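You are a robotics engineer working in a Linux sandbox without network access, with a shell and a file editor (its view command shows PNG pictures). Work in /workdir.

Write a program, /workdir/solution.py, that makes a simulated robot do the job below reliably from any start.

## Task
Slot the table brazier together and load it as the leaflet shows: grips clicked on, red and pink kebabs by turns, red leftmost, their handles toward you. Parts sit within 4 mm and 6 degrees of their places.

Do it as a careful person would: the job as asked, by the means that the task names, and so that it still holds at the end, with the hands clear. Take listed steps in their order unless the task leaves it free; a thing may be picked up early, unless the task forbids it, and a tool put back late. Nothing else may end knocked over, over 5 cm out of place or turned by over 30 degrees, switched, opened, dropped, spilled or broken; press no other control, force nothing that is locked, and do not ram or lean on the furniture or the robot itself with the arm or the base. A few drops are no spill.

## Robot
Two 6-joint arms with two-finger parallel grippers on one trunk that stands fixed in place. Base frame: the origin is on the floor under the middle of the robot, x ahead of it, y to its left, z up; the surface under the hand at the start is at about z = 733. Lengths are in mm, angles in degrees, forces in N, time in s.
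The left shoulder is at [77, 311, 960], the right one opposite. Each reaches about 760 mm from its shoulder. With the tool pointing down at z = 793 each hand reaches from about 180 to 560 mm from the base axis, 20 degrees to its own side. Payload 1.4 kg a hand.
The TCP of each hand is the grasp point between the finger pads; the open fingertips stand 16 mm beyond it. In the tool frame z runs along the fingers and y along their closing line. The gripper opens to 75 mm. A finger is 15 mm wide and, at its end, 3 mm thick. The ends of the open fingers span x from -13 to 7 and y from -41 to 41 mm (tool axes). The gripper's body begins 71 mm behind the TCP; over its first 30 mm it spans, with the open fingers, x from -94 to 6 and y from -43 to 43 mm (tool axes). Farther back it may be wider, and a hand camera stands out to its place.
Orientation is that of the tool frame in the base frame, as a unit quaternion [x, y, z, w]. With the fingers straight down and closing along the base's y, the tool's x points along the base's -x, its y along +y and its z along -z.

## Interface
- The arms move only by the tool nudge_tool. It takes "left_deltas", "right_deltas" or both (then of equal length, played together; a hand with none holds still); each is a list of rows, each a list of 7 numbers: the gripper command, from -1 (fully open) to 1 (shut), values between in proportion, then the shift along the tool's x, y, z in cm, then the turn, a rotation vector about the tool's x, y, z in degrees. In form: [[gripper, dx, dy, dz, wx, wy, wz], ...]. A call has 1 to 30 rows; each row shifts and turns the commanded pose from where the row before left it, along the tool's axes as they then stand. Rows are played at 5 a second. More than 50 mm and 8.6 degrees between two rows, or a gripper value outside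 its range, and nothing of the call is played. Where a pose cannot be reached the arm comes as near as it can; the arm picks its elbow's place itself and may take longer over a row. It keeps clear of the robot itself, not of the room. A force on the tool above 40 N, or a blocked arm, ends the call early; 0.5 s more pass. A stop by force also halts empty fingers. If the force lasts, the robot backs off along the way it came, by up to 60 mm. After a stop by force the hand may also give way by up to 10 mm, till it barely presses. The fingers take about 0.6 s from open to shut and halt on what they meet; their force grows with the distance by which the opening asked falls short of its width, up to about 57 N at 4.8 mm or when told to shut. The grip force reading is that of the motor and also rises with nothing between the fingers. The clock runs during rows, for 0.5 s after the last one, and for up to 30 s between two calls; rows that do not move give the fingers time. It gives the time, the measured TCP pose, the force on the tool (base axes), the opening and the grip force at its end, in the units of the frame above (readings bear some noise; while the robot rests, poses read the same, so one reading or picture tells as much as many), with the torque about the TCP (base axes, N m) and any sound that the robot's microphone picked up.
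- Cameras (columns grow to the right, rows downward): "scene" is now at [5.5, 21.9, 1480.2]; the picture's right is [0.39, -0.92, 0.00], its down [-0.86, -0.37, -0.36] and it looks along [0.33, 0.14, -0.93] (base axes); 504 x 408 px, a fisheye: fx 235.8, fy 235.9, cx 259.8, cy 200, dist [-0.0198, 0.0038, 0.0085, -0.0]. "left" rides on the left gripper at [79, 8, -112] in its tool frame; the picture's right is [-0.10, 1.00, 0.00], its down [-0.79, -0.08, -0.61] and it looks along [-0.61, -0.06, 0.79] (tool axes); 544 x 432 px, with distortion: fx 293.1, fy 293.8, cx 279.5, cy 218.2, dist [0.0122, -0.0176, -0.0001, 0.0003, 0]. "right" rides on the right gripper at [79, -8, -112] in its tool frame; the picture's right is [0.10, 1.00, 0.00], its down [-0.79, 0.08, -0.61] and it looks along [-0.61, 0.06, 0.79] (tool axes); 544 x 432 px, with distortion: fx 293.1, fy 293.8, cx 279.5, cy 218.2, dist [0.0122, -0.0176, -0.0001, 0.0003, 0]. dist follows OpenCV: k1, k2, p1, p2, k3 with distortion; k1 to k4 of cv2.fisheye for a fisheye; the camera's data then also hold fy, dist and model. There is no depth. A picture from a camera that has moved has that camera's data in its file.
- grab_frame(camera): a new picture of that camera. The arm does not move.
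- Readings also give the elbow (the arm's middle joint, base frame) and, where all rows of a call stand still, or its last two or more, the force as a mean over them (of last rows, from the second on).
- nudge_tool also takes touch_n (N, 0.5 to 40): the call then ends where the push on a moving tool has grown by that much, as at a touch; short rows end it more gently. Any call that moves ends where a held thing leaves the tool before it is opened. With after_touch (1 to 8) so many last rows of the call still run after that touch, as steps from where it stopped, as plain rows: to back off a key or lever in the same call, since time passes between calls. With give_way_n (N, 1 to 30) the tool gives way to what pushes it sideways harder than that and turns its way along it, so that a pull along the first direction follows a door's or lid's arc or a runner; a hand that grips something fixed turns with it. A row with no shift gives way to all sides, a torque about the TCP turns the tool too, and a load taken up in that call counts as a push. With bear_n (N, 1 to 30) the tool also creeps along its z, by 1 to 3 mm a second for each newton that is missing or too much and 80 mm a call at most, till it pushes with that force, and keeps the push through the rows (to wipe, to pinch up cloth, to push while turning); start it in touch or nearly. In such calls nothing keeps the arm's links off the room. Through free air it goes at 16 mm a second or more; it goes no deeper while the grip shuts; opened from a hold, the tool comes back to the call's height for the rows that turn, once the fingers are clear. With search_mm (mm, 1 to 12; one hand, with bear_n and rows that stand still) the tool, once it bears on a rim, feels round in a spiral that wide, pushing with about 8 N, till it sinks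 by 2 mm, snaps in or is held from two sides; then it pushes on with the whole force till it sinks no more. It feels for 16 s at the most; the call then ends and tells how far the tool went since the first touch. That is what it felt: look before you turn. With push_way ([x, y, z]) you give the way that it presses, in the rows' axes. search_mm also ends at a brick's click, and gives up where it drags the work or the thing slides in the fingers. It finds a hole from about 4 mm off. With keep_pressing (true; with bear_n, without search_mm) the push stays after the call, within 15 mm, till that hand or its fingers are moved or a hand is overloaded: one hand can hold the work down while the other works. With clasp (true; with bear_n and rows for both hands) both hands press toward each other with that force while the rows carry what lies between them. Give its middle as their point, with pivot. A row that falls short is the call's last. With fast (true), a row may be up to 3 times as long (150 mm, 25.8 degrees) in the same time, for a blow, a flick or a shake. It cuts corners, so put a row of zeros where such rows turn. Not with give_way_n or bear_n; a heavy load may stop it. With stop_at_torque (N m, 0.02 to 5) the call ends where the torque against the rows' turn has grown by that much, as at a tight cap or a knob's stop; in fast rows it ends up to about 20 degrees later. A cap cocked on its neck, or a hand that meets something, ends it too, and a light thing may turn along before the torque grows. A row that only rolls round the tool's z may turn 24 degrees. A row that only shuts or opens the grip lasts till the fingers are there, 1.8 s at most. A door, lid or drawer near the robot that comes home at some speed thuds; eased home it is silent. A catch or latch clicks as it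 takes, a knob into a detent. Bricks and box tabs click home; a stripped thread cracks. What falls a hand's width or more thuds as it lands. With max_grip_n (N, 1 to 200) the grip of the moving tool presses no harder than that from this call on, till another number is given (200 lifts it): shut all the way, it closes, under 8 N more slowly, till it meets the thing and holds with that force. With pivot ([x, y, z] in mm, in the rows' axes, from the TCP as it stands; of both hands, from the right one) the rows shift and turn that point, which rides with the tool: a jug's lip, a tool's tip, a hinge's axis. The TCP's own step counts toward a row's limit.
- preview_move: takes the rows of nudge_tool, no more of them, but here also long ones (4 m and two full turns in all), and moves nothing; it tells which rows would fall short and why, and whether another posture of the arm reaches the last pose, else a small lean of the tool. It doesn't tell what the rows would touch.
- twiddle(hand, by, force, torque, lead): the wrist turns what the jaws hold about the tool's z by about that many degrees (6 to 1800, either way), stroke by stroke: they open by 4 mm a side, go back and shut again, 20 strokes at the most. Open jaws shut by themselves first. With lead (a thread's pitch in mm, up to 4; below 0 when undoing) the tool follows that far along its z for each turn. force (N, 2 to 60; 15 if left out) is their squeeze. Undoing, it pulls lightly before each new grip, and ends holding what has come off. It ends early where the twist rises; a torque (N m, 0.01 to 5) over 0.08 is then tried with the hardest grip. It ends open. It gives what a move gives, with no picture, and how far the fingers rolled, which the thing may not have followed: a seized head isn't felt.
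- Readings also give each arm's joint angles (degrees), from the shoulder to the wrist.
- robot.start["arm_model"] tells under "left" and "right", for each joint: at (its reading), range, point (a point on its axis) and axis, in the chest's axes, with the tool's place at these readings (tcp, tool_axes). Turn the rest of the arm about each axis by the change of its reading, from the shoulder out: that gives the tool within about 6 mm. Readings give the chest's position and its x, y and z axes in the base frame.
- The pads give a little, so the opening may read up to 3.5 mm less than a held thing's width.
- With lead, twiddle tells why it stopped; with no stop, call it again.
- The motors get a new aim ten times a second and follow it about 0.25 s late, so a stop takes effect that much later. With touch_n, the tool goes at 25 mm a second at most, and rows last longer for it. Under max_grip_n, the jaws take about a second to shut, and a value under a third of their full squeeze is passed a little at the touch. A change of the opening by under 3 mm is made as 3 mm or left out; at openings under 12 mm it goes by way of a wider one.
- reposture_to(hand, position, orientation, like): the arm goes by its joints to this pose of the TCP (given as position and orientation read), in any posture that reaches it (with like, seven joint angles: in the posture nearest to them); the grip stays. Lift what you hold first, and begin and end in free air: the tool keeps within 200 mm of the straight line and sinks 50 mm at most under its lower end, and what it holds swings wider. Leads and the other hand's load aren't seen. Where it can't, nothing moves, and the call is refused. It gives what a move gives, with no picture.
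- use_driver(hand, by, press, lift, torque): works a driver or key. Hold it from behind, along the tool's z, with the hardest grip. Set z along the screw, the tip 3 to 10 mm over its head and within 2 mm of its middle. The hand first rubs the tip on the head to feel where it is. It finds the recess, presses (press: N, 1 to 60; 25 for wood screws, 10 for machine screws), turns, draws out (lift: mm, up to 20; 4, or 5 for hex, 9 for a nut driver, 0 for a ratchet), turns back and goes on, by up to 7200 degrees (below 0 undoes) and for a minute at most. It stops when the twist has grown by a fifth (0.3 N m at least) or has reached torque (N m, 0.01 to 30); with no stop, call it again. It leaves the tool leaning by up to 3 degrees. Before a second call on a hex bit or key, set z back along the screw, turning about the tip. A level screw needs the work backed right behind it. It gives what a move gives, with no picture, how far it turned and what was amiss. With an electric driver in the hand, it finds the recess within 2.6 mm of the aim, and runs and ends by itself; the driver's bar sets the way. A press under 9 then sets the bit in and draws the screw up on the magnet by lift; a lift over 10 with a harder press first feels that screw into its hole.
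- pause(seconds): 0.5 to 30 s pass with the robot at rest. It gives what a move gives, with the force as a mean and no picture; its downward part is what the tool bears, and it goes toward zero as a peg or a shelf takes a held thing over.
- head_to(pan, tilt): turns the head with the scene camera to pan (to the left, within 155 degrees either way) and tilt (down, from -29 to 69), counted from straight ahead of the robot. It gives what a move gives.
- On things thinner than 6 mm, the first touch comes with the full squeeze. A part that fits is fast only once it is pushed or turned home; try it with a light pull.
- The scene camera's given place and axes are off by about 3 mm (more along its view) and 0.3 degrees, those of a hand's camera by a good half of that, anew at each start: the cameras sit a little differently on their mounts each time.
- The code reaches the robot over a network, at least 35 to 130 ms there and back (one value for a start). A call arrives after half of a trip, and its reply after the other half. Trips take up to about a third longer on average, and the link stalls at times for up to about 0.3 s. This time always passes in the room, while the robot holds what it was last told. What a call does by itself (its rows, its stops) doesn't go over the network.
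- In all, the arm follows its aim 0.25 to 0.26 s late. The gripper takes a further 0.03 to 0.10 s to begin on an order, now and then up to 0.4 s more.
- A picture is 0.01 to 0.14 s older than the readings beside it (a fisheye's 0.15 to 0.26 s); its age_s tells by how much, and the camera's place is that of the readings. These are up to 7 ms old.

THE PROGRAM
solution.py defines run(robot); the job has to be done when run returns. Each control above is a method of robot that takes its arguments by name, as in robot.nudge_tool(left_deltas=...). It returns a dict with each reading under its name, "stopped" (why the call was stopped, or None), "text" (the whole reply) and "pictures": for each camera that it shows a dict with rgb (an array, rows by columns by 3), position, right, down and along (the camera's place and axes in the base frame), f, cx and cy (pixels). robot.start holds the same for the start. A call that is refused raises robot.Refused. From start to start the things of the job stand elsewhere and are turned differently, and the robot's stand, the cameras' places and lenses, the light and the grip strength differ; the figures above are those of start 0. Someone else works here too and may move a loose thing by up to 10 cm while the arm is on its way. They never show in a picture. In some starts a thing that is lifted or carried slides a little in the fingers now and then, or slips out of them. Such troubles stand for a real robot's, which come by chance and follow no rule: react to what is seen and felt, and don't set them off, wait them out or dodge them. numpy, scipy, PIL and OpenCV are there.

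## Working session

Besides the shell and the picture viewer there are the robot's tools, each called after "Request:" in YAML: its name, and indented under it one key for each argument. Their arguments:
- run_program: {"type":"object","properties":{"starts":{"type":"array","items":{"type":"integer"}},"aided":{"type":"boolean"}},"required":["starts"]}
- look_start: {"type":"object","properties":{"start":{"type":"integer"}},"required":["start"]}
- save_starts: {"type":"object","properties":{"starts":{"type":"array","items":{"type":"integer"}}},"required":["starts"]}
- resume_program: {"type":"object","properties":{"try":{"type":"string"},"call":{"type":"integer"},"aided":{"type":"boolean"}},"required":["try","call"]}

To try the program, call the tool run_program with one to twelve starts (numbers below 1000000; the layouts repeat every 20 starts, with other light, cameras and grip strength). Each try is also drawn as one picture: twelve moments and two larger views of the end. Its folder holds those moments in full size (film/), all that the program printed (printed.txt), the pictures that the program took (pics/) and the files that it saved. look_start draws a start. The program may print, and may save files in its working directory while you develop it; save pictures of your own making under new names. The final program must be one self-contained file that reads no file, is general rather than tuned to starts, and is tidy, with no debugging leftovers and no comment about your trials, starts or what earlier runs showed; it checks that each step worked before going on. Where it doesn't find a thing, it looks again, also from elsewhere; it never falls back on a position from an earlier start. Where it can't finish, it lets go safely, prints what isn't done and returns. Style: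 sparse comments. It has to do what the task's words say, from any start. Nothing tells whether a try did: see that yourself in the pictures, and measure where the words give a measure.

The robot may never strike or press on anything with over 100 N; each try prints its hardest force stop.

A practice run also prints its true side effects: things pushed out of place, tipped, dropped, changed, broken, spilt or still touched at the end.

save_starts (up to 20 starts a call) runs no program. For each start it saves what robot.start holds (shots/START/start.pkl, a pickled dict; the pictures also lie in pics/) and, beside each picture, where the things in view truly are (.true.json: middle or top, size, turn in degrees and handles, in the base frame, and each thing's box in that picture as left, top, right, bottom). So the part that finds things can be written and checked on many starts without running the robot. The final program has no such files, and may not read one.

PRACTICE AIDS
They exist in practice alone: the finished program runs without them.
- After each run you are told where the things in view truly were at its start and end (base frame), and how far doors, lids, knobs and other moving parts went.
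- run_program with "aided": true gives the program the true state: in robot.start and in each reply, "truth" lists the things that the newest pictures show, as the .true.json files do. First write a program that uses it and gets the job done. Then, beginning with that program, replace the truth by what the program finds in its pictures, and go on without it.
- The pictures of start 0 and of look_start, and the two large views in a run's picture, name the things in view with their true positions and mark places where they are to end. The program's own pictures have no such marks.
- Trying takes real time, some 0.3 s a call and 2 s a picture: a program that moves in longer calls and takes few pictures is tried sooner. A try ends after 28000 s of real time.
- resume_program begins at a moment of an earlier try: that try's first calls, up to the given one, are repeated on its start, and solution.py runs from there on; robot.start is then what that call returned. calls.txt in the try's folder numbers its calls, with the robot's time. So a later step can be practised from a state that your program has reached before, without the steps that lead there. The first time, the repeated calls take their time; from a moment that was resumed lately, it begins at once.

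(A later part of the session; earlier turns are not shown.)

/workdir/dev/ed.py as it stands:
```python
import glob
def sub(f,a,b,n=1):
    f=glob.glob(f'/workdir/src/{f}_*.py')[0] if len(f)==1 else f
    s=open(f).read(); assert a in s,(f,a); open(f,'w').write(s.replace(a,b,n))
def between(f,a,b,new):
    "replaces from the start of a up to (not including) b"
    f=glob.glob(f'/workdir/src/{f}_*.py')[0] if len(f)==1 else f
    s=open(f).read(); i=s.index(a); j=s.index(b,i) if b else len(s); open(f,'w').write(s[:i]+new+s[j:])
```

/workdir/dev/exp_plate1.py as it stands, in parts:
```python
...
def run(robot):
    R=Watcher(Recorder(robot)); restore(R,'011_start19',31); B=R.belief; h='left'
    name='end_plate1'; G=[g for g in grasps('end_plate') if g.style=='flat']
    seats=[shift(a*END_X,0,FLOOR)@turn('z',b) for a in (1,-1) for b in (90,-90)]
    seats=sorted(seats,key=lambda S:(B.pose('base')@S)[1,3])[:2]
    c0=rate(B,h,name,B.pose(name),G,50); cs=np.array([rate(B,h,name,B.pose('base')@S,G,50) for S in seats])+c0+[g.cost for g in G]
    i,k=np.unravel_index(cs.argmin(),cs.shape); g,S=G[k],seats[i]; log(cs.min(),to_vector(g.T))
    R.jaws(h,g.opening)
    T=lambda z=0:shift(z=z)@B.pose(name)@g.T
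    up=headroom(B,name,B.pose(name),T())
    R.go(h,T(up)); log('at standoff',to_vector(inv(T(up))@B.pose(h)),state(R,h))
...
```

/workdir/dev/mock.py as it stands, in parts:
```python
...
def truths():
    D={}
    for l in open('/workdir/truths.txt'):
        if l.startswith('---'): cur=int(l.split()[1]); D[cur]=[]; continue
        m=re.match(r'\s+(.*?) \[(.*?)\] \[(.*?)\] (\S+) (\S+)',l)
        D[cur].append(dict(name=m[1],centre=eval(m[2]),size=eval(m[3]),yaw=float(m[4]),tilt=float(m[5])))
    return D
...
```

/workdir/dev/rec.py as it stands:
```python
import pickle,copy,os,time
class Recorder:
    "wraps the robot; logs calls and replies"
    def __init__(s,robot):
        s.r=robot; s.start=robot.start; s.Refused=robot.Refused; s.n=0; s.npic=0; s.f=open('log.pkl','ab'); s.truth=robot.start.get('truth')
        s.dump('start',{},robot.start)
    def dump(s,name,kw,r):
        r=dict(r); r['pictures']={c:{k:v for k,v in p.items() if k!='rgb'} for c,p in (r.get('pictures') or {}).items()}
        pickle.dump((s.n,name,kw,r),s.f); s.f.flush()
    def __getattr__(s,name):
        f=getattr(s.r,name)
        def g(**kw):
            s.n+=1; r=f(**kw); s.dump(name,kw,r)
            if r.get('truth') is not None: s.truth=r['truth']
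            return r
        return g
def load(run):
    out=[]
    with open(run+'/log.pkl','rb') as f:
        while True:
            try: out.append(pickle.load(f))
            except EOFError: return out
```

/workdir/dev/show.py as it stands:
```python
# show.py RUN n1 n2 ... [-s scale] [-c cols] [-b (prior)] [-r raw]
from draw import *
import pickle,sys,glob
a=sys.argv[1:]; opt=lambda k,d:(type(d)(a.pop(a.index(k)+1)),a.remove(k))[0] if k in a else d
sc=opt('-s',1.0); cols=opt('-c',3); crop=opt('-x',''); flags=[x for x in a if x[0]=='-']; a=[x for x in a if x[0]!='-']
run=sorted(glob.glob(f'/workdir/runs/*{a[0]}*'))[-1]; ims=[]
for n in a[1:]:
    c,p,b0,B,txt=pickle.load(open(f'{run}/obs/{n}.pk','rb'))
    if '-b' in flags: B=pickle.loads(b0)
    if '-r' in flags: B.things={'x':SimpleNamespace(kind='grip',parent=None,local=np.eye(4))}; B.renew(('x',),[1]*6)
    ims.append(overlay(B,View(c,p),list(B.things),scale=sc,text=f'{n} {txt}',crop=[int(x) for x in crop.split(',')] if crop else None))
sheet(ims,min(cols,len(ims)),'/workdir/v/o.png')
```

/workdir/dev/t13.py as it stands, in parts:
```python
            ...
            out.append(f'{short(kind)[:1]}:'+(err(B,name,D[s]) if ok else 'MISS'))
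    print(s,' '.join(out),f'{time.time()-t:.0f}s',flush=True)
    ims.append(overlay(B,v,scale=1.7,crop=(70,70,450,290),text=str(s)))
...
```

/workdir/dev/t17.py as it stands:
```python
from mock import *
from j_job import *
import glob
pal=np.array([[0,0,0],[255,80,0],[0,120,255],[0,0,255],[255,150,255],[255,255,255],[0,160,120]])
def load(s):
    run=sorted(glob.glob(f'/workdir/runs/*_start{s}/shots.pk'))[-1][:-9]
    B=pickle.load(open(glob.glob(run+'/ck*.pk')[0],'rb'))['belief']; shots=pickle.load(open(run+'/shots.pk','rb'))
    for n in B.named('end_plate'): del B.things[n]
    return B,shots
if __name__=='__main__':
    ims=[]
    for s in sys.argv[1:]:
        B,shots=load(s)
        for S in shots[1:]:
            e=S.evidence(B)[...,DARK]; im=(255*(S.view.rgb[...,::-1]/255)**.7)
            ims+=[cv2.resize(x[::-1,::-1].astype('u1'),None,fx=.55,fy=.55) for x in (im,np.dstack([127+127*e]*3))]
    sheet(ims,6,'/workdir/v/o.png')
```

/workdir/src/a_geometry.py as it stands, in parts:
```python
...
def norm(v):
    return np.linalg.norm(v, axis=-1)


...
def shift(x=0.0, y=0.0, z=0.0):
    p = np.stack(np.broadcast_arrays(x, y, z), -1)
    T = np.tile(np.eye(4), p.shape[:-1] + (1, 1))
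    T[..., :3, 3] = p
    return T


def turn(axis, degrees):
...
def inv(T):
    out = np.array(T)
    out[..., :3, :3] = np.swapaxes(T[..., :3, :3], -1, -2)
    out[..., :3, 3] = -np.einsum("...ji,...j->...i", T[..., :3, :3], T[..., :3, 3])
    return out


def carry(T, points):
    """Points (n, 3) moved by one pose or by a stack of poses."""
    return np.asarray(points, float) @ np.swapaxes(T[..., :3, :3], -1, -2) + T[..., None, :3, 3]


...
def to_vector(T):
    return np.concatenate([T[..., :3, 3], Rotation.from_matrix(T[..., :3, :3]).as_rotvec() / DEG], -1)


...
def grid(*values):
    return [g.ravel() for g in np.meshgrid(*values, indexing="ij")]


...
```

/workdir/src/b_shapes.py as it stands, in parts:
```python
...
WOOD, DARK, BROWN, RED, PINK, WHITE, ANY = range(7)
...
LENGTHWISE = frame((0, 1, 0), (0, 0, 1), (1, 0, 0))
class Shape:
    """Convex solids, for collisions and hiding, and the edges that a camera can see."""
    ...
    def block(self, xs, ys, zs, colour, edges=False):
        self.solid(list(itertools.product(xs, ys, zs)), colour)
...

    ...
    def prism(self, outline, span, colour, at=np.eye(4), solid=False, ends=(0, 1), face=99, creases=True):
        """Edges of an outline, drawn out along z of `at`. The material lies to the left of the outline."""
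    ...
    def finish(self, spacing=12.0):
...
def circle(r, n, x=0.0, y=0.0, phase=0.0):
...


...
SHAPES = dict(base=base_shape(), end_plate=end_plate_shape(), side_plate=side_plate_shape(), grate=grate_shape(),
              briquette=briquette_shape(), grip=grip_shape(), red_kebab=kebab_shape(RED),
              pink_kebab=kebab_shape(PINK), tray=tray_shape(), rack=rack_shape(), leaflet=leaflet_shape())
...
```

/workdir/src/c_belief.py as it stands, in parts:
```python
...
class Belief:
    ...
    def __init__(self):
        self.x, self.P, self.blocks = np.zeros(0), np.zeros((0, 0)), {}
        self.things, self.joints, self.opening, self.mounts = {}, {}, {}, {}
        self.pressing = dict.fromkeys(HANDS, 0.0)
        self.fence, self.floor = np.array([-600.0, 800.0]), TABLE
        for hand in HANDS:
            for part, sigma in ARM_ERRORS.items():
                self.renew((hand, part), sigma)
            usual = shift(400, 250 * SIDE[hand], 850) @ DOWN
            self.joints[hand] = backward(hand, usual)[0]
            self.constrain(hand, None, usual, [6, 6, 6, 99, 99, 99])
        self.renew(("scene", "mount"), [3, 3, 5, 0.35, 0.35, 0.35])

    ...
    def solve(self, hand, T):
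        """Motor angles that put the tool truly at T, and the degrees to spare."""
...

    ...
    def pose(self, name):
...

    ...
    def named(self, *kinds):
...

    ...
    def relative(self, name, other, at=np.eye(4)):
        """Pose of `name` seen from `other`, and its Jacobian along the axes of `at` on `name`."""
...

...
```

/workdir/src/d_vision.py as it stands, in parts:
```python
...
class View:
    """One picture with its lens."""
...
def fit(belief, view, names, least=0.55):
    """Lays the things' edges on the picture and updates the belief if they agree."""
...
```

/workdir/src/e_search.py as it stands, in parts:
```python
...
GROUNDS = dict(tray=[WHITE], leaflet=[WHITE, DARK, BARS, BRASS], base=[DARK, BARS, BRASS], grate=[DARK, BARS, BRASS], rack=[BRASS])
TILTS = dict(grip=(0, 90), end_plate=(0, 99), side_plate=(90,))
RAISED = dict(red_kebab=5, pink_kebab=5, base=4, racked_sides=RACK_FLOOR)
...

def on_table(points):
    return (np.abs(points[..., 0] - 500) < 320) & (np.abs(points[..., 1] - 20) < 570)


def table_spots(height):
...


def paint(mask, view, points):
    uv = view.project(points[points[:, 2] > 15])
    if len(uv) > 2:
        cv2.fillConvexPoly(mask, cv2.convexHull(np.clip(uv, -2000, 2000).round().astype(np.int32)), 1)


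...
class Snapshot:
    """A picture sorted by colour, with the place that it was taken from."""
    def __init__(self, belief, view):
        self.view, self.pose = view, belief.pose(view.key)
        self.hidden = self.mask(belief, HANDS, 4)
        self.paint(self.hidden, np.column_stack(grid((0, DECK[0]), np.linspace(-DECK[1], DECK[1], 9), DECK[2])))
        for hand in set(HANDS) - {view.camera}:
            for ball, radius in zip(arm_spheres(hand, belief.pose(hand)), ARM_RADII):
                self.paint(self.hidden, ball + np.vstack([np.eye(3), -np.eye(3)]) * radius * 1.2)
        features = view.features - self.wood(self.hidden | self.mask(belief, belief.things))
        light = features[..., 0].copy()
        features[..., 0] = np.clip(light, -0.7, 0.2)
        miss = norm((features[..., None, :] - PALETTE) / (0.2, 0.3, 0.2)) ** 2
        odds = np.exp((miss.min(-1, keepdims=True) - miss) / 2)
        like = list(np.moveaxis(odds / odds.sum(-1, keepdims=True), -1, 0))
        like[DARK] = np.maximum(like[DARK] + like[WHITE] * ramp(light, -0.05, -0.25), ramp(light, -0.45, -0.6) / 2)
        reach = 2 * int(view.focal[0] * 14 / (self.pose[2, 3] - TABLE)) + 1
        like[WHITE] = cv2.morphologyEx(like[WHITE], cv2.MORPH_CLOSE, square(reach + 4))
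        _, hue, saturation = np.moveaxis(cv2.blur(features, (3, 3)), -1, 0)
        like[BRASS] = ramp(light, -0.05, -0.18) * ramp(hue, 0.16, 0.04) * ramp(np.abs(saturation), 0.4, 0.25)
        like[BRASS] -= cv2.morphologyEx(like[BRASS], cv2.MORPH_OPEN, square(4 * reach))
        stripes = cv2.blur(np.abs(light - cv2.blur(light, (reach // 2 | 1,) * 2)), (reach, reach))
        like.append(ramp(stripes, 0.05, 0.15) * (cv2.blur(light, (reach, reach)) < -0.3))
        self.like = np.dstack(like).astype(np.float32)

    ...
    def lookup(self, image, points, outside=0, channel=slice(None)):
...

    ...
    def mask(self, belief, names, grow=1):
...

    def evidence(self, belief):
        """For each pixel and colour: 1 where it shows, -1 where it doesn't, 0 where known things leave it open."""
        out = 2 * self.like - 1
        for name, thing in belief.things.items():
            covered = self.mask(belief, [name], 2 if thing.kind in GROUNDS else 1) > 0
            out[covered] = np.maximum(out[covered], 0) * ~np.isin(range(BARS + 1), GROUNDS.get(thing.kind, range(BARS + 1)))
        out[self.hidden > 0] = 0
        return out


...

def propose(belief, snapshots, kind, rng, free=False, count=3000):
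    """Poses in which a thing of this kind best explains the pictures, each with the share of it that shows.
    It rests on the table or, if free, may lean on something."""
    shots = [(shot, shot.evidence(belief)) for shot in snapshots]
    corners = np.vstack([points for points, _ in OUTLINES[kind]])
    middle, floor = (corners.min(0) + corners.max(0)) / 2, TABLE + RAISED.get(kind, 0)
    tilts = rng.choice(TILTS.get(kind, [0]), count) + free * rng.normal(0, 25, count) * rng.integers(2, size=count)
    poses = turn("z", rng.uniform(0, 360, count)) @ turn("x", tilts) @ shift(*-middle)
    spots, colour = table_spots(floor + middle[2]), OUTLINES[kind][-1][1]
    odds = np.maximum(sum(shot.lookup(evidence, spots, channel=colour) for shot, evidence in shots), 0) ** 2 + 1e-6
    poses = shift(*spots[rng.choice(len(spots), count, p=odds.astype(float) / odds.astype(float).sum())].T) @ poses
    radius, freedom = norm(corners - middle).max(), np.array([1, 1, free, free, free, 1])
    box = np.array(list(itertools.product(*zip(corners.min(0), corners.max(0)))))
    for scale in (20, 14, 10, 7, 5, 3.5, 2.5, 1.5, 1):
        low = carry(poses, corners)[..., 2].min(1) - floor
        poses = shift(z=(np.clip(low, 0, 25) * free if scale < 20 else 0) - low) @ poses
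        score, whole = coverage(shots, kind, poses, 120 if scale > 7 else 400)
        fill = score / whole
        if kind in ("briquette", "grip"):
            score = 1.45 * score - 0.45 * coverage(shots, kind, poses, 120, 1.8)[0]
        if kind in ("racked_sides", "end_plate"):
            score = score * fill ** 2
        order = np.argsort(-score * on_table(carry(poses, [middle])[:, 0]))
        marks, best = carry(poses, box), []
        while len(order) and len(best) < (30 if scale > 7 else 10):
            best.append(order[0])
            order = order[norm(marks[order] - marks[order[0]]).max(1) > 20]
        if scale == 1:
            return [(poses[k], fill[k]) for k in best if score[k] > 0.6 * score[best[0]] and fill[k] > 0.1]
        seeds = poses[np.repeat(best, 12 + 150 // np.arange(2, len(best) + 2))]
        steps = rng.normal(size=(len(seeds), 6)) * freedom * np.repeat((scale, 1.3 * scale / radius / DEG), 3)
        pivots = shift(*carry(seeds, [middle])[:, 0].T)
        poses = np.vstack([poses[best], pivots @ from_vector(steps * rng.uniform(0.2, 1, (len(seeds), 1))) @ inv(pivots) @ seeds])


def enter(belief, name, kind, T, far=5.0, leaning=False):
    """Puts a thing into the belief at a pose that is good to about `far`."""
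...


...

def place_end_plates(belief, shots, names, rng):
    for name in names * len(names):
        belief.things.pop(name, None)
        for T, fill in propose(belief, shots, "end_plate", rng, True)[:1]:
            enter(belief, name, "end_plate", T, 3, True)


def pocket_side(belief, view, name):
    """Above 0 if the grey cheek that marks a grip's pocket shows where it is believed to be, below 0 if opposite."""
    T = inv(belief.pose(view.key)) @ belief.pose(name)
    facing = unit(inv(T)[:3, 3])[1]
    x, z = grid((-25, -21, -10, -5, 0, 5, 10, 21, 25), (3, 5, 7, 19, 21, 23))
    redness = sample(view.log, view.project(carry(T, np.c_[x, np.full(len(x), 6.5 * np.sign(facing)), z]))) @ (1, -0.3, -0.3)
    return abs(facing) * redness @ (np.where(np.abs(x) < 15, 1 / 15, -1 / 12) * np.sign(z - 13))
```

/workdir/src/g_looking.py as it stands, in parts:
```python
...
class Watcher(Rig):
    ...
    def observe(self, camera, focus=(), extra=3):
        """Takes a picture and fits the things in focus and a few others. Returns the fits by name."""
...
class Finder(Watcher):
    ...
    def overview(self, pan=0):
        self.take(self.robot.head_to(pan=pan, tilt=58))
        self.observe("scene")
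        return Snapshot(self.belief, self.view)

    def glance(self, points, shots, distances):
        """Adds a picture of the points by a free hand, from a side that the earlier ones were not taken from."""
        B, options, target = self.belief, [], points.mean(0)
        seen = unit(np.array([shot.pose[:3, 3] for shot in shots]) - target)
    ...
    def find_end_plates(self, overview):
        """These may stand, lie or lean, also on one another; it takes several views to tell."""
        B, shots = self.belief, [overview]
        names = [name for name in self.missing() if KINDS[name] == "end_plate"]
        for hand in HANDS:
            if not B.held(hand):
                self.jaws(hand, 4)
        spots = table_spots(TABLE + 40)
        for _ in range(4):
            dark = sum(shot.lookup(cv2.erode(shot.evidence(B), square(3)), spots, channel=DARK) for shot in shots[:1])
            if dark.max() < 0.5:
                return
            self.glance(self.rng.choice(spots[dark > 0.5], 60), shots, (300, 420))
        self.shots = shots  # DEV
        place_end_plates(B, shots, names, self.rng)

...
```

View /workdir/v/o.png

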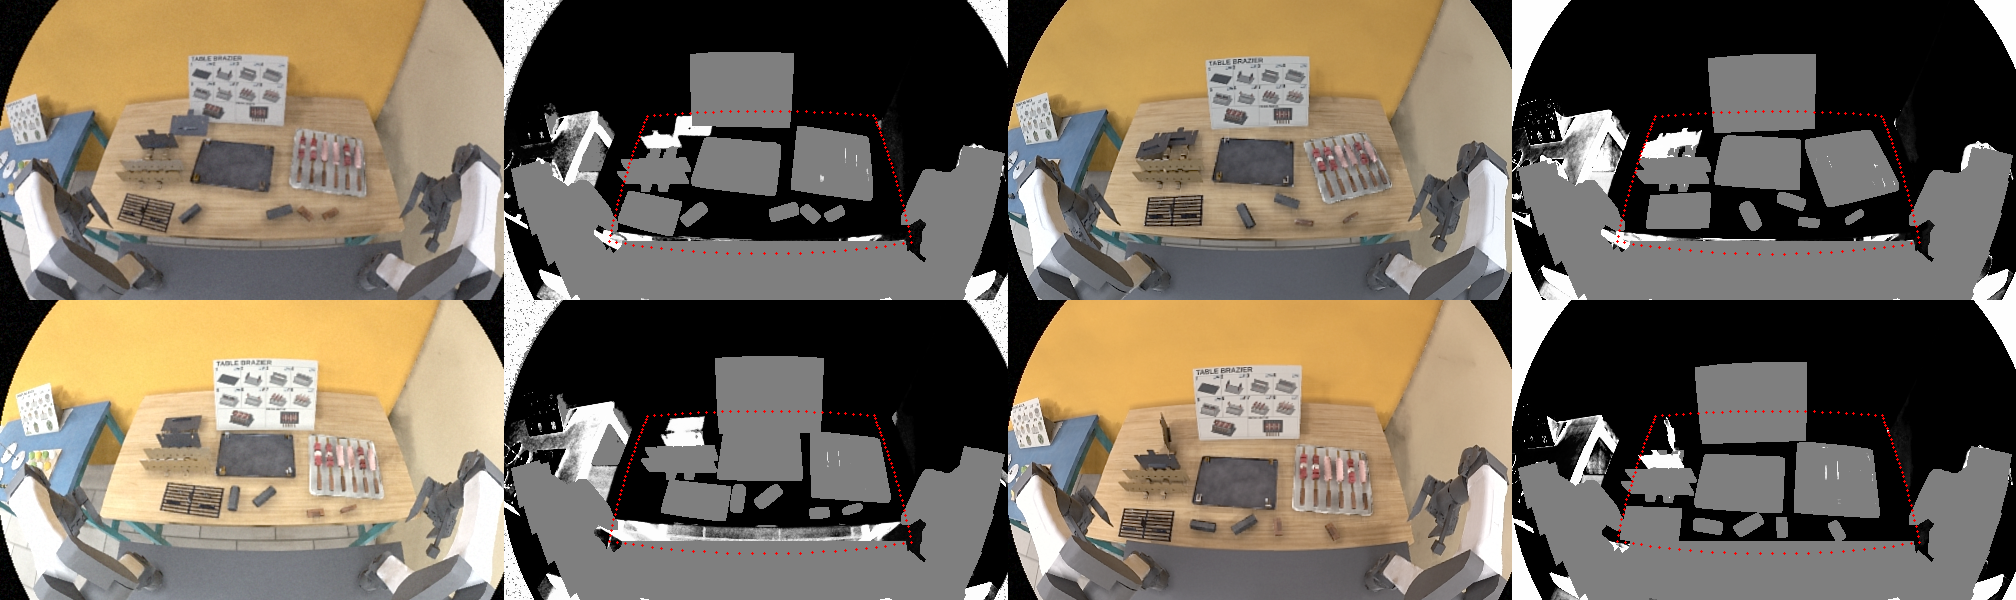

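```bash
cd /workdir/dev; python3 - <<'E'
from ed import *
sub('c',"self.fence, self.floor = np.array([-600.0, 800.0]), TABLE","self.fence, self.floor, self.front = np.array([-600.0, 800.0]), TABLE, 180.0")
between('e','def on_table','def paint','''def table_spots(front, height):
    return np.column_stack(grid(np.arange(front, 840, 5.0), np.arange(-550, 590, 5.0), height))


''')
sub('e',"table_spots(floor + middle[2])","table_spots(belief.front, floor + middle[2])")
sub('e','''        if kind in ("racked_sides", "end_plate"):
            score = score * fill ** 2
        order = np.argsort(-score * on_table(carry(poses, [middle])[:, 0]))
''','''        if kind == "end_plate":
            score = EW[0] * score + EW[1] * outline_match(shots, poses, max(2, EW[2] * scale))
        if kind in ("racked_sides", "end_plate"):
            score = score * fill ** EW[3]
        x, y, _ = carry(poses, [middle])[:, 0].T
        order = np.argsort(-score * (x > belief.front) * (np.abs(y - 20) < 570))
''')
sub('e','def propose(','''EW=[0.3,25,0.7,2]  # DEV
def outline_match(shots, poses, reach):
    """Length of an end plate's outline that lies on edges of the pictures."""
    s = SHAPES["end_plate"].samples
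    s = s[np.abs(s[:, 1] - 1.5) < 0.1]
    sides = carry(poses, np.vstack([s[:, :3] * (1, 0, 1) + k * reach * s[:, 6:9] for k in (-1, 1)])).astype(np.float32)
    total = 0
    for shot, evidence in shots:
        inner, outer = np.split(shot.lookup(np.dstack([shot.view.features, evidence[..., DARK]]), sides), 2, 1)
        total = total + np.tanh(norm((outer - inner)[..., :3]) / 0.3) * (inner[..., 3] > 0) @ s[:, 14]
    return total


def propose(''')
sub('g','spots = table_spots(TABLE + 40)','spots = table_spots(B.front + 20, TABLE + 40)')
sub('g','''        self.observe("scene")
        return Snapshot(self.belief, self.view)
''','''        self.observe("scene")
        shot, spots = Snapshot(self.belief, self.view), table_spots(150, TABLE)
        if pan == 0:
            self.belief.front = np.percentile(spots[shot.lookup(shot.like, spots, channel=WOOD) > 0.6, 0], 1) - 8
        return shot
''')
E
cat > t20.py <<'E'
from t17 import *
import e_search
D=truths()
if '-e' in sys.argv: e_search.EW[:]=eval(sys.argv.pop(sys.argv.index('-e')+1)); sys.argv.remove('-e')
for s in sys.argv[1:]:
    B,shots=load(s); S=shots[0]; spots=table_spots(150,TABLE)
    B.front=np.percentile(spots[S.lookup(S.like,spots,channel=WOOD)>.6,0],1)-8
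    out=[]
    for seed in range(3):
        t=time.time(); [B.things.pop(n) for n in B.named('end_plate')]
        place_end_plates(B,shots,['end_plate1','end_plate2'],np.random.default_rng(seed))
        out.append(' '.join(err(B,n,D[int(s)]) for n in B.named('end_plate')))
    print(s,'front',B.front,B.pose('rack')[0,3].round(),' | '.join(out),f'{time.time()-t:.0f}s',flush=True)
E
OMP_NUM_THREADS=1 python3 t20.py 0 2 6 17 & OMP_NUM_THREADS=1 python3 t20.py 18 10 16; wait
```

```text
18 front 272.0 491.0 38/80/100 31/89/101 | 35/80/100 40/54/35 | 38/83/96 78/87/29 8s
0 front 227.0 438.0 4/1/5 43/5/131 | 2/0/6 36/18/126 | 2/1/6 46/10/123 8s
10 front 187.0 392.0 4/0/2 5/1/1 | 5/1/4 5/1/0 | 4/1/3 5/1/0 6s
2 front 192.0 393.0 4/0/1 8/0/5 | 4/0/2 6/0/4 | 3/1/2 8/1/4 7s
16 front 227.0 442.0 6/1/2 8/5/171 | 6/1/3 11/2/172 | 8/4/5 12/1/171 6s
6 front 187.0 388.0 3/1/1 4/1/6 | 4/1/1 4/1/6 | 3/1/1 2/1/5 7s
17 front 187.0 393.0 34/3/153 4/0/159 | 4/0/1 29/0/42 | 3/1/2 3/0/160 7s
```

```bash
cd /workdir/dev; python3 - <<'E'
from ed import *
sub('e','def evidence(self, belief):','def evidence(self, belief, backdrop=None):')
sub('e','''        for name, thing in belief.things.items():
            covered = self.mask(belief, [name], 2 if thing.kind in GROUNDS else 1) > 0
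            out[covered] = np.maximum(out[covered], 0) * ~np.isin(range(BARS + 1), GROUNDS.get(thing.kind, range(BARS + 1)))
''','''        for name in set(belief.things) - {backdrop}:
            kind, colours = belief.things[name].kind, range(BARS + 1)
            covered = self.mask(belief, [name], 2 if kind in GROUNDS else 1) > 0
            out[covered] = np.maximum(out[covered], 0) * ~np.isin(colours, GROUNDS.get(kind, colours))
''')
sub('e','shots = [(shot, shot.evidence(belief)) for shot in snapshots]','shots = [(shot, shot.evidence(belief, "leaflet" if free else None)) for shot in snapshots]')
sub('e','''        steps = rng.normal(size=(len(seeds), 6))''','''        if free and scale > 3:
            seeds[::4] = seeds[::4] @ shift(z=95) @ turn("y", 180)
        steps = rng.normal(size=(len(seeds), 6))''')
E
export OMP_NUM_THREADS=1;  python3 t20.py 0 2 6 17 & python3 t20.py 18 10 16; wait
```

```text
0 front 227.0 438.0 3/1/4 3/1/4 | 2/0/5 2/1/8 | 2/1/4 2/0/5 7s
18 front 272.0 491.0 33/86/94 | 44/77/99 14/1/30 | 39/84/96 7s
10 front 187.0 392.0 5/0/2 4/1/1 | 6/1/1 5/1/0 | 6/2/2 4/1/1 6s
2 front 192.0 393.0 4/1/2 7/0/6 | 4/1/2 7/0/6 | 4/1/2 6/0/4 7s
16 front 227.0 442.0 9/2/5 9/1/171 | 22/5/166 10/4/169 | 3/5/6 12/3/169 6s
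6 front 187.0 388.0 4/0/2 5/1/6 | 4/1/1 3/1/4 | 3/0/0 5/1/3 7s
17 front 187.0 393.0 5/1/4 3/1/161 | 4/1/3 29/1/41 | 4/0/3 42/12/54 7s
```

```bash
cd /workdir/dev; python3 - <<'E'
from ed import *
sub('e','self.view, self.pose = view, belief.pose(view.key)','self.view, self.pose, self.joints = view, belief.pose(view.key), dict(belief.joints)')
between('e','def place_end_plates','def pocket_side','''def recall(belief, shots, name):
    """Fits a thing in earlier pictures of the hands' cameras. Returns the share of its edges that agree."""
    now, fits = belief.joints, []
    for shot in [shot for shot in shots[::-1] if shot.view.camera in HANDS] * 2:
        belief.joints = shot.joints
        fits.append(fit(belief, shot.view, [name], 0.5))
    belief.joints, fits = now, fits[len(fits) // 2:]
    return sum(f.quality * f.seen for f in fits) / (sum(f.seen for f in fits) + 10)


def place_end_plates(belief, shots, names, rng):
    """Enters the end plates, each in turn with the other one known. Returns how well each agrees."""
    agreement = dict.fromkeys(names, 0.0)
    for name in names * len(names):
        if agreement[name] < AG:
            belief.things.pop(name, None)
            for T, _ in propose(belief, shots, "end_plate", rng, True)[:1]:
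                enter(belief, name, "end_plate", T, 5, True)
                agreement[name] = recall(belief, shots, name)
    return agreement
AG=0.75  # DEV


''')
sub('t20.py',"        place_end_plates(","        ag=place_end_plates(")
sub('t20.py',"err(B,n,D[int(s)]) for","err(B,n,D[int(s)])+f'({ag[n]:.2f})' for")
sub('t17.py',"    return B,shots","""    B.front=getattr(B,'front',180)
    for S in shots:
        if not hasattr(S,'joints'):
            S.joints=dict(PARKED); c=S.view.camera
            if c in HANDS: S.joints[c]=B.solve(c,S.pose@inv(B.relative(S.view.key,c)[0]))[0]
    B.opening=dict(left=4,right=4)
    return B,shots""")
E
export OMP_NUM_THREADS=1;  python3 t20.py 0 2 6 17 & python3 t20.py 18 10 16; wait
```

```text
0 front 227.0 439.0 2/0/0(0.82) 2/0/0(0.60) | 2/0/0(0.82) 2/0/0(0.61) | 2/0/0(0.82) 2/0/0(0.60) 6s
18 front 272.0 492.0 33/86/94(0.21) | 21/31/139(0.24) 10/1/44(0.26) | 43/83/97(0.25) 79/88/85(0.12) 9s
2 front 192.0 393.0 5/1/2(0.66) 5/0/0(0.71) | 5/1/2(0.66) 5/0/0(0.72) | 5/1/2(0.66) 5/0/0(0.71) 8s
10 front 187.0 392.0 5/0/0(0.64) 5/1/0(0.59) | 5/0/0(0.64) 5/0/0(0.60) | 5/0/0(0.64) 5/0/0(0.60) 6s
16 front 227.0 441.0 9/1/1(0.35) 9/0/174(0.43) | 9/1/2(0.36) 8/1/173(0.42) | 8/0/3(0.35) 8/0/173(0.42) 7s
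6 front 187.0 387.0 3/0/0(0.65) 6/3/2(0.37) | 3/0/0(0.66) 3/0/0(0.74) | 3/0/0(0.66) 3/0/0(0.74) 9s
17 front 187.0 393.0 4/0/1(0.40) 43/11/56(0.15) | 4/0/1(0.43) 31/0/44(0.22) | 4/0/0(0.40) 30/0/43(0.22) 10s
```

Request:
look_start:
  start: 7

```text
clock: 0.0
left_position: [327.0, 223.0, 952.1]
left_orientation: [0.003, 1.0, 0.001, 0.003]
left_wrist_force: [-0.6, -0.7, -0.4]
left_torque: [0.03, 0.01, 0.0]
left_grip_width: 75.0
left_gripper_force: 0.1
left_joint angles: [14.1, 10.7, 0.0, 99.2, 69.9, 90.2, 13.8]
left_elbow: [127.2, 283.1, 1218.9]
right_position: [284.1, -429.0, 983.7]
right_orientation: [0.003, 1.0, -0.005, 0.001]
right_wrist_force: [0.8, -0.5, 0.0]
right_torque: [0.0, -0.02, -0.05]
right_grip_width: 75.0
right_gripper_force: 0.1
right_joint angles: [-25.5, 5.1, 0.0, 98.4, 76.1, 90.5, -25.2]
right_elbow: [100.0, -319.0, 1222.9]
chest position: [0.1, -0.0, 960.0]
chest axes: [[1.0, 0.0004, 0.0], [-0.0004, 1.0, 0.0], [0.0, 0.0, 1.0]]
head pan, tilt: [1.1, 68.8]
pictures: runs/027_start7/pics/000_scene.png, runs/027_start7/pics/000_right.png, runs/027_start7/pics/000_left.png
```

```bash
cd /workdir; grep -E "^---|base" truths.txt | paste - - | awk '{print $2, $(NF-9),$(NF-8),$(NF-3)}'; ls; cat shots/7/pics/*scene.true.json | head -c 1500
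```

```text
0 [517.0, 102.0, -98.0
1 [561.0, -34.0, 95.0
2 [454.0, 22.0, -91.0
3 [513.0, 92.0, -85.0
4 [465.0, 123.0, -91.0
5 [483.0, -2.0, -91.0
6 [488.0, 82.0, -91.0
7 [487.0, 194.0, -178.0
8 [519.0, 0.0, -78.0
9 [524.0, 94.0, 172.0
10 [439.0, 113.0, -93.0
11 [528.0, 110.0, -85.0
12 [473.0, -1.0, 86.0
13 [493.0, 84.0, -91.0
14 [507.0, 110.0, -88.0
15 [516.0, 77.0, -172.0
16 [531.0, 50.0, -94.0
17 [491.0, 90.0, -86.0
18 [562.0, 18.0, -91.0
19 [527.0, 58.0, -93.0
dev
pics
runs
shots
solution.py
src
start0
truths.txt
v
{"time_s": 0.0, "things": [{"name": "brazier base", "centre": [487.0, 194.0, 747.0], "size": [300.0, 205.0, 29.0], "yaw": -178.0, "tilt": 0, "foot_top_z": [733.0, 762.0], "box": [180, 119, 240, 189]}, {"name": "brazier end plate", "centre": [500.0, 480.0, 801.0], "size": [180.0, 32.0, 125.0], "yaw": -90.0, "tilt": 0, "foot_top_z": [739.0, 864.0], "box": [117, 131, 154, 154]}, {"name": "notched side plate", "centre": [390.0, 480.0, 776.0], "size": [280.0, 3.0, 75.0], "yaw": -90.0, "tilt": 0, "foot_top_z": [739.0, 814.0], "box": [106, 163, 170, 178]}, {"name": "brazier end plate", "centre": [555.0, 480.0, 801.0], "size": [180.0, 32.0, 125.0], "yaw": -90.0, "tilt": 0, "foot_top_z": [739.0, 864.0], "box": [121, 119, 160, 143]}, {"name": "notched side plate", "centre": [445.0, 480.0, 776.0], "size": [280.0, 3.0, 75.0], "yaw": -90.0, "tilt": 0, "foot_top_z": [739.0, 814.0], "box": [107, 149, 174, 166]}, {"name": "coal grate", "centre": [267.0, 498.0, 749.0], "size": [229.0, 118.0, 32.0], "yaw": -84.0, "tilt": 0, "foot_top_z": [733.0, 765.0], "box": [114, 188, 157, 221]}, {"name": "charcoal briquette", "centre": [242.0, 286.0, 749.0], "size": [86.0, 36.0, 31.0], "yaw": 60.0, "tilt": 0, "foot_top_z": [733.0, 764.0], "box": [165, 201, 191, 223]}, {"name": "charcoal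 briquette", "centre": [286.0, 174.0, 749.0], "size": [86.0, 36.0, 31.0], "yaw": -96.0, "tilt": 0, "foot_top_z": [733.0, 764.0], "box": [196, 195, 224, 208]}, {"name": "lamb cube kebab", "centre": [429.0, -104.0, 751.0], "si
```

View /workdir/runs/027_start7/pics/000_scene.png

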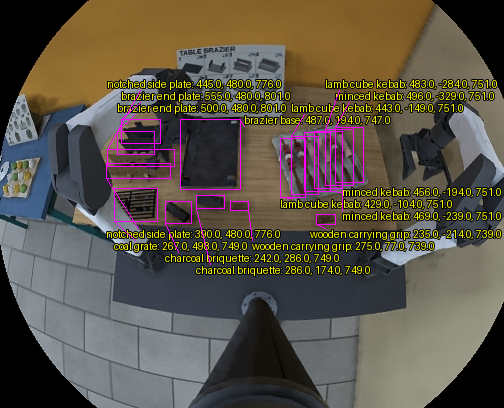

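```bash
cd /workdir; tail -42 runs/023_start19/dev.log | cut -c1-170
```

```text
CHECKPOINT 292 red_kebab t=135
    choose ('right', 'red_kebab3') flat [-113.5    0.    10.9    0.   172.     0. ] 1.4
  [296] R p1:27/85/2.9 r2:22/89/0.7 p2:23/63/1.0 r3*:24/94/0.6
    at grasp [0.  0.4 0.2]
    closed 12.1 [-0.7  0.2 -0.5 -0.2 -0.1 -0.1]
  [302] R p1:29/79/2.3 p2:25/73/1.0 r2:24/85/1.1 r3*:15/72/1.4
    in hand 12.1 [-2.8 -0.3  3.   1.1 -4.   0.2]
[([504.0, -218.0, 751.0], -84.0, 0), ([509.0, -265.0, 751.0], -84.0, 0), ([522.0, -406.0, 790.0], -85.0, 1)]
CHECKPOINT 302 red_kebab t=148
    put red_kebab3 right ('red_kebab', 0) [0.4 inf inf]
  [304] R S1:54/89/1.7 r1:20/58/0.5 E1:16/98/1.2 r3*:15/68/1.2 B*:18/90/1.3
    blind [-0.2 -0.4 16.1 -0.   0.2 -0.2]
  [307] L S1:35/87/1.5 E2:11/90/1.1 p2:10/80/0.1 r3*:23/80/2.9 B*:4/77/0.2
  [308] R S1:52/83/1.4 g1:16/94/0.8 r1:16/66/0.5 r3*:15/69/0.8 B*:18/90/1.3
    mouth [-3.3  0.5  9.4 -0.2  4.9  0.4] [0.3 0.5 0.5 0.7 0.3 0.2]
    down -3 [-0.  -1.3 -1.7 -0.1  0.1 -0.2] [ 0.2 -1.   1.5]
  [314] L S1:35/91/0.4 E2:10/89/0.4 r1:11/78/0.2 r3*:24/86/1.1
    placed [-0.3 -0.3 -0.7 -0.5  0.2 -0.1]
[([504.0, -218.0, 751.0], -84.0, 0), ([509.0, -265.0, 751.0], -84.0, 0), ([481.0, -2.0, 839.0], -85.0, 0)]
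CHECKPOINT 314 red_kebab t=173
    choose ('right', 'red_kebab2') flat [-115.     0.    10.6    0.   164.     0. ] 2.2
  [318] R p3:29/82/0.5 p1:24/61/0.6 T:16/78/0.5 r2*:24/92/0.9
    at grasp [ 0.4  0.7 -0.7]
    closed 12.5 [ 0.2 -0.4 -1.  -0.  -0.1  0.3]
  [323] R p3:31/85/1.3 p1:28/72/0.4 T:18/71/0.3 r2*:15/78/2.4
    in hand 12.5 [-2.7  0.1  7.4  0.1 -9.   1.3]
[([504.0, -218.0, 751.0], -84.0, 0), ([509.0, -263.0, 790.0], -84.0, 1), ([481.0, -2.0, 839.0], -85.0, 0)]
CHECKPOINT 323 red_kebab t=185
Traceback (most recent call last):
  File "solution.py", line 14, in run
    checkpoint(R,st.kind); R.advance(st); log(tr(R,KEY[st.kind]))
                           ~~~~~~~~~^^^^
  File "/workdir/src/j_job.py", line 176, in advance
    return self.hand_over(hand, name, grasps(stage.kind), self.onward_costs(name, places)[1][OTHER[hand]])
           ~~~~~~~~~~~~~~^^^^^^^^^^^^^^^^^^^^^^^^^^^^^^^^^^^^^^^^^^^^^^^^^^^^^^^^^^^^^^^^^^^^^^^^^^^^^^^^^
  File "/workdir/src/i_handling.py", line 119, in hand_over
    T, g = self.meeting(giver, name, choices, costs)
           ~~~~~~~~~~~~^^^^^^^^^^^^^^^^^^^^^^^^^^^^^
  File "/workdir/src/i_handling.py", line 115, in meeting
    raise Setback(f"no way to pass the {name} over")
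f_motion.Setback: no way to pass the red_kebab2 over
```

```bash
cd /workdir/dev; python3 show.py 023_start19 296 302 323 307 -s 2.6 -c 4 -x 180,130,370,432 && cp ../v/o.png ../v/a.png; python3 show.py 023_start19 296 302 323 307 -s 2.6 -c 4 -x 180,130,370,432 -r; python3 -c "
import cv2,numpy as np
cv2.imwrite('../v/o.png',np.vstack([cv2.imread('../v/a.png'),cv2.imread('../v/o.png')]))"
```

```text
(no output)
```

View /workdir/v/o.png

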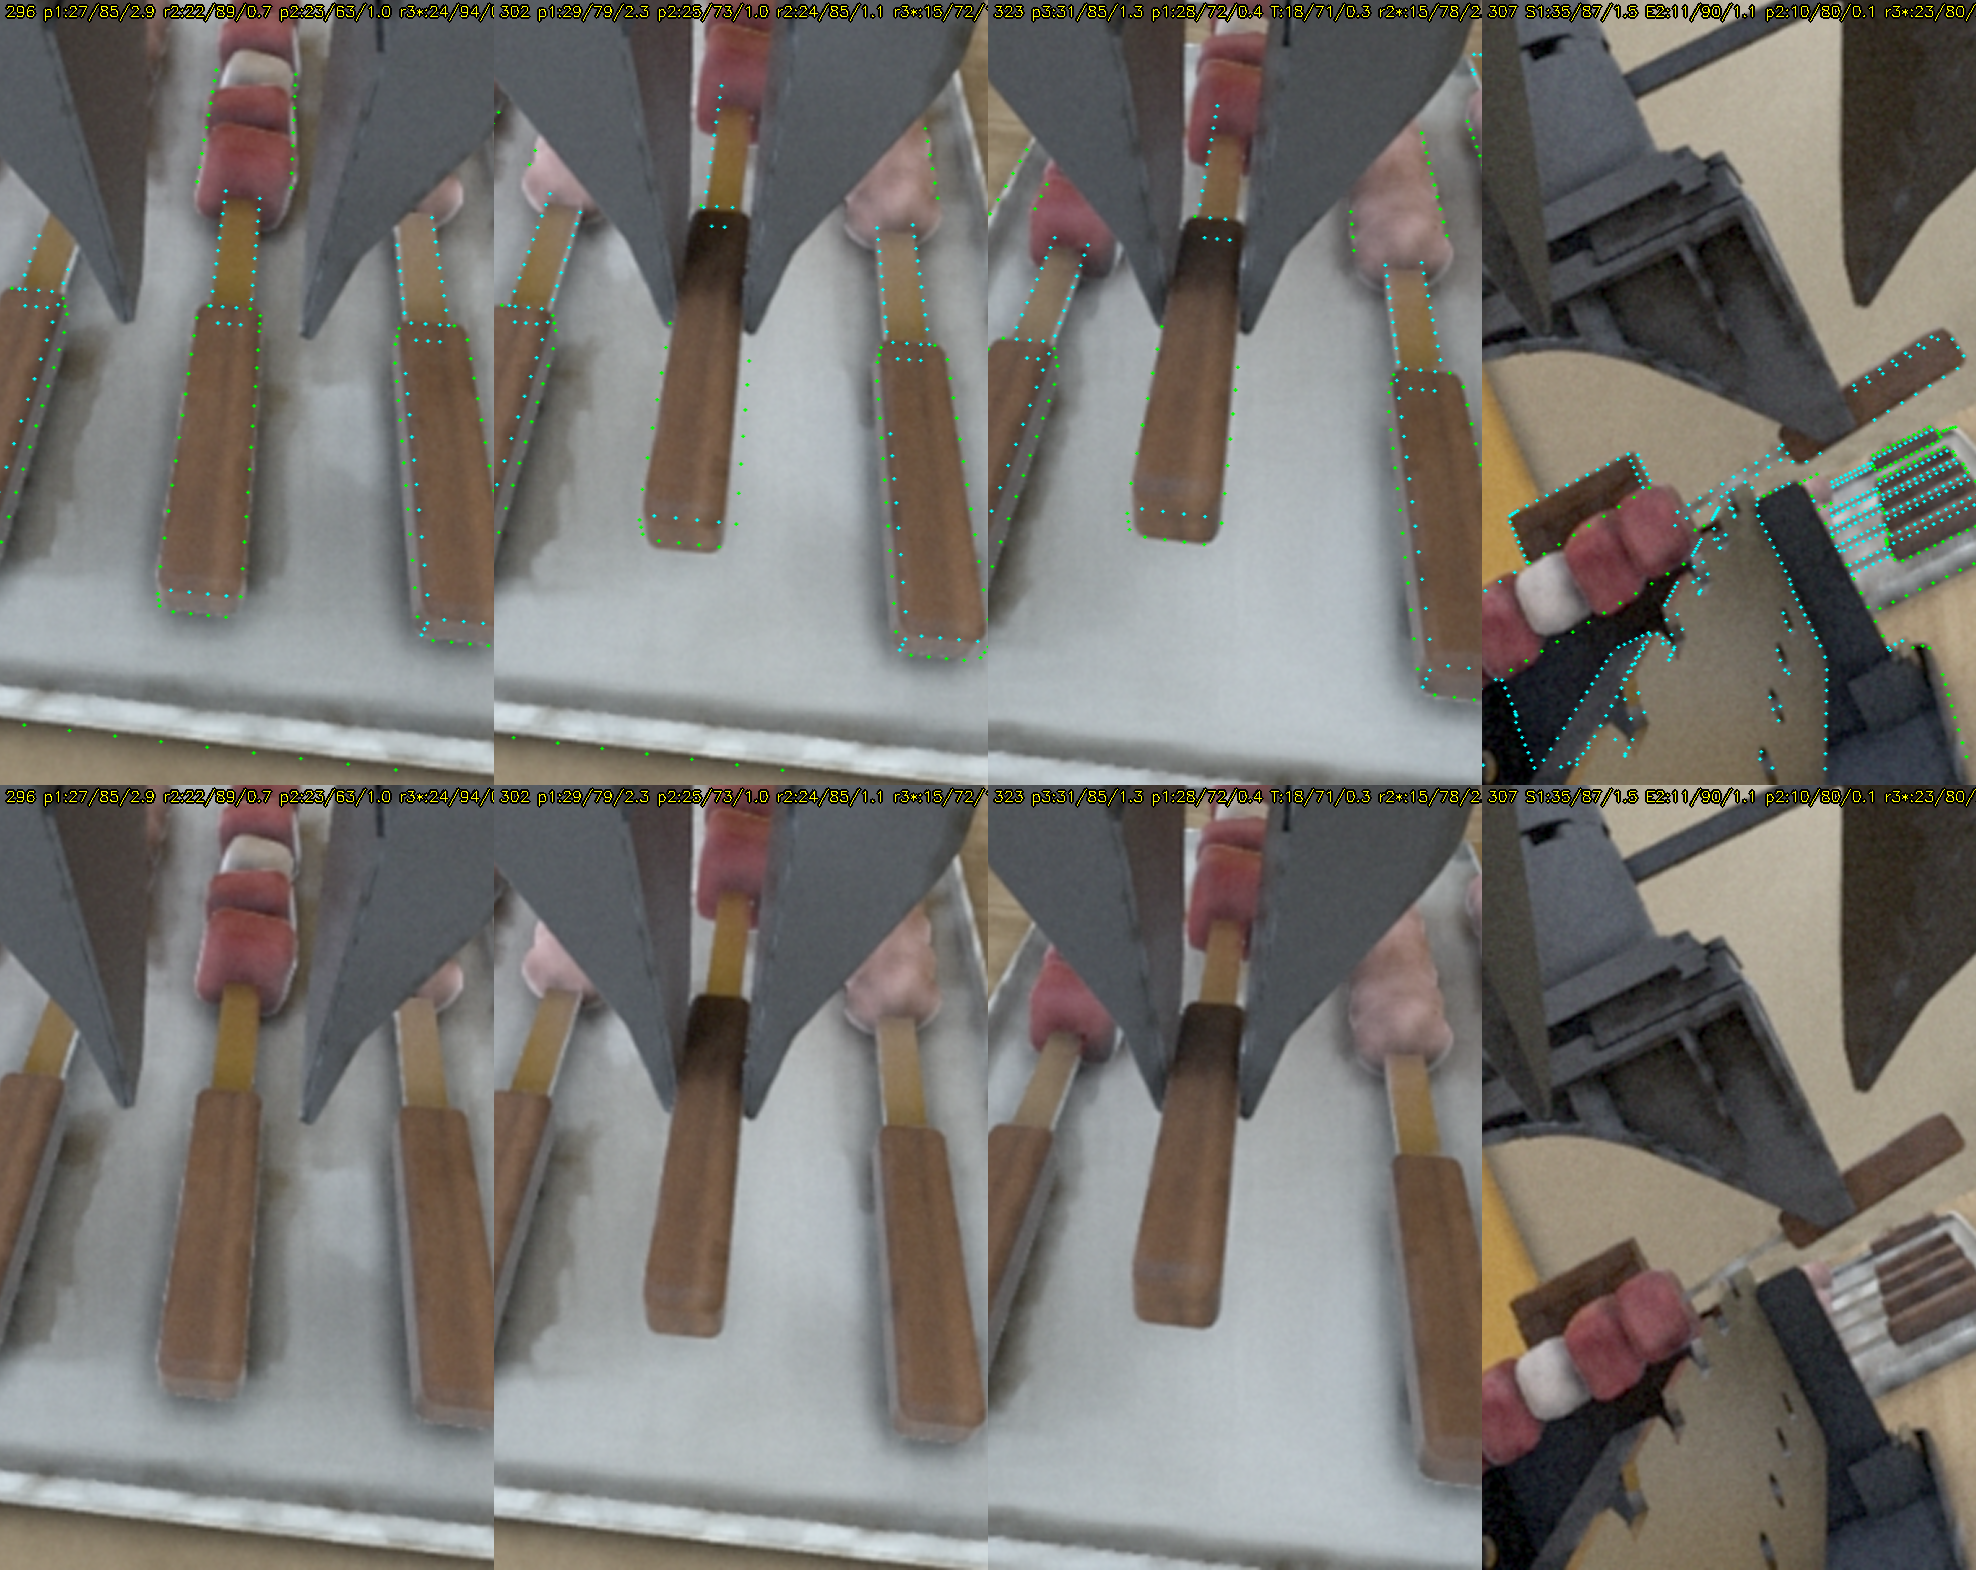

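```bash
cd /workdir/dev; cat > t21.py <<'E'
from hook import *
import b_shapes
from j_job import *
def shape(meat,w,h,bl,sl):
    s = Shape(); s.slack=sl
    s.block((-159.6, -96), (-w, w), (-h, h), BROWN, edges=True)
    for xs in ((-96, -48), (48, 89.5)):
        s.block(xs, (-bl, bl), (-1, 1), ANY, edges=True)
    s.slack = 1.3
    s.prism(circle(13.4, 10), (-52, 52), meat, LENGTHWISE, solid=True, ends=(), face=0, creases=False)
    return s.finish()
for w,h,bl,sl in [(7.3,5.3,4.8,.35),(6.3,6.2,4.3,.35),(6.3,6.2,4.3,.6),(6.5,5.8,4.3,.6),(6.0,6.2,4.3,.6),(6.3,6.6,4.0,.6)]:
    SHAPES['red_kebab']=shape(RED,w,h,bl,sl); SHAPES['pink_kebab']=shape(PINK,w,h,bl,sl); out=''
    for n,name in((296,'red_kebab3'),(302,'red_kebab3'),(318,'red_kebab2'),(323,'red_kebab2')):
        c,p,b0,B1,txt=pickle.load(open(f'/workdir/runs/023_start19/obs/{n}.pk','rb')); B=pickle.loads(b0); v=View(c,p)
        T0=B.pose(name); f=fit(B,v,[name]); out+=f' {f.quality:.2f}/{f.step:.1f} {to_vector(inv(T0)@B.pose(name))[[0,2,4]]}'
    print(w,h,bl,sl,out)
E
python3 t21.py
```

```text
7.3 5.3 4.8 0.35  0.97/1.8 [ 0.3 -0.1 -0.1] 0.52/1.8 [0. 0. 0.] 0.94/0.4 [-0.  0. -0.] 0.60/1.9 [ 0.2  0.3 -0.3]
6.3 6.2 4.3 0.35  0.68/1.5 [ 0.1 -0.2  0.1] 0.92/1.5 [ 0.4 -1.2  0.3] 0.66/1.0 [ 0. -0.  0.] 0.95/1.2 [ 0.3 -1.7  0.6]
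6.3 6.2 4.3 0.6  0.86/1.8 [ 0.4 -0.  -0.2] 0.96/1.0 [ 0.3 -0.8  0.2] 0.75/0.7 [ 0. -0.  0.] 0.95/0.8 [ 0.2 -1.1  0.4]
6.5 5.8 4.3 0.6  0.93/1.6 [ 0.3 -0.1 -0.2] 0.96/0.9 [ 0.2 -0.6  0.1] 0.78/0.5 [ 0. -0.  0.] 0.94/0.7 [ 0.2 -0.9  0.3]
6.0 6.2 4.3 0.6  0.76/1.4 [ 0.  -0.1  0.1] 0.96/0.9 [ 0.2 -0.8  0.3] 0.77/0.9 [-0.  0. -0.] 0.95/0.7 [ 0.1 -1.2  0.5]
6.3 6.6 4.0 0.6  0.75/1.3 [ 0.1 -0.1 -0. ] 0.95/0.9 [ 0.4 -0.3  0. ] 0.70/0.9 [ 0. -0.  0.] 0.95/0.7 [ 0.3 -0.6  0.3]
```

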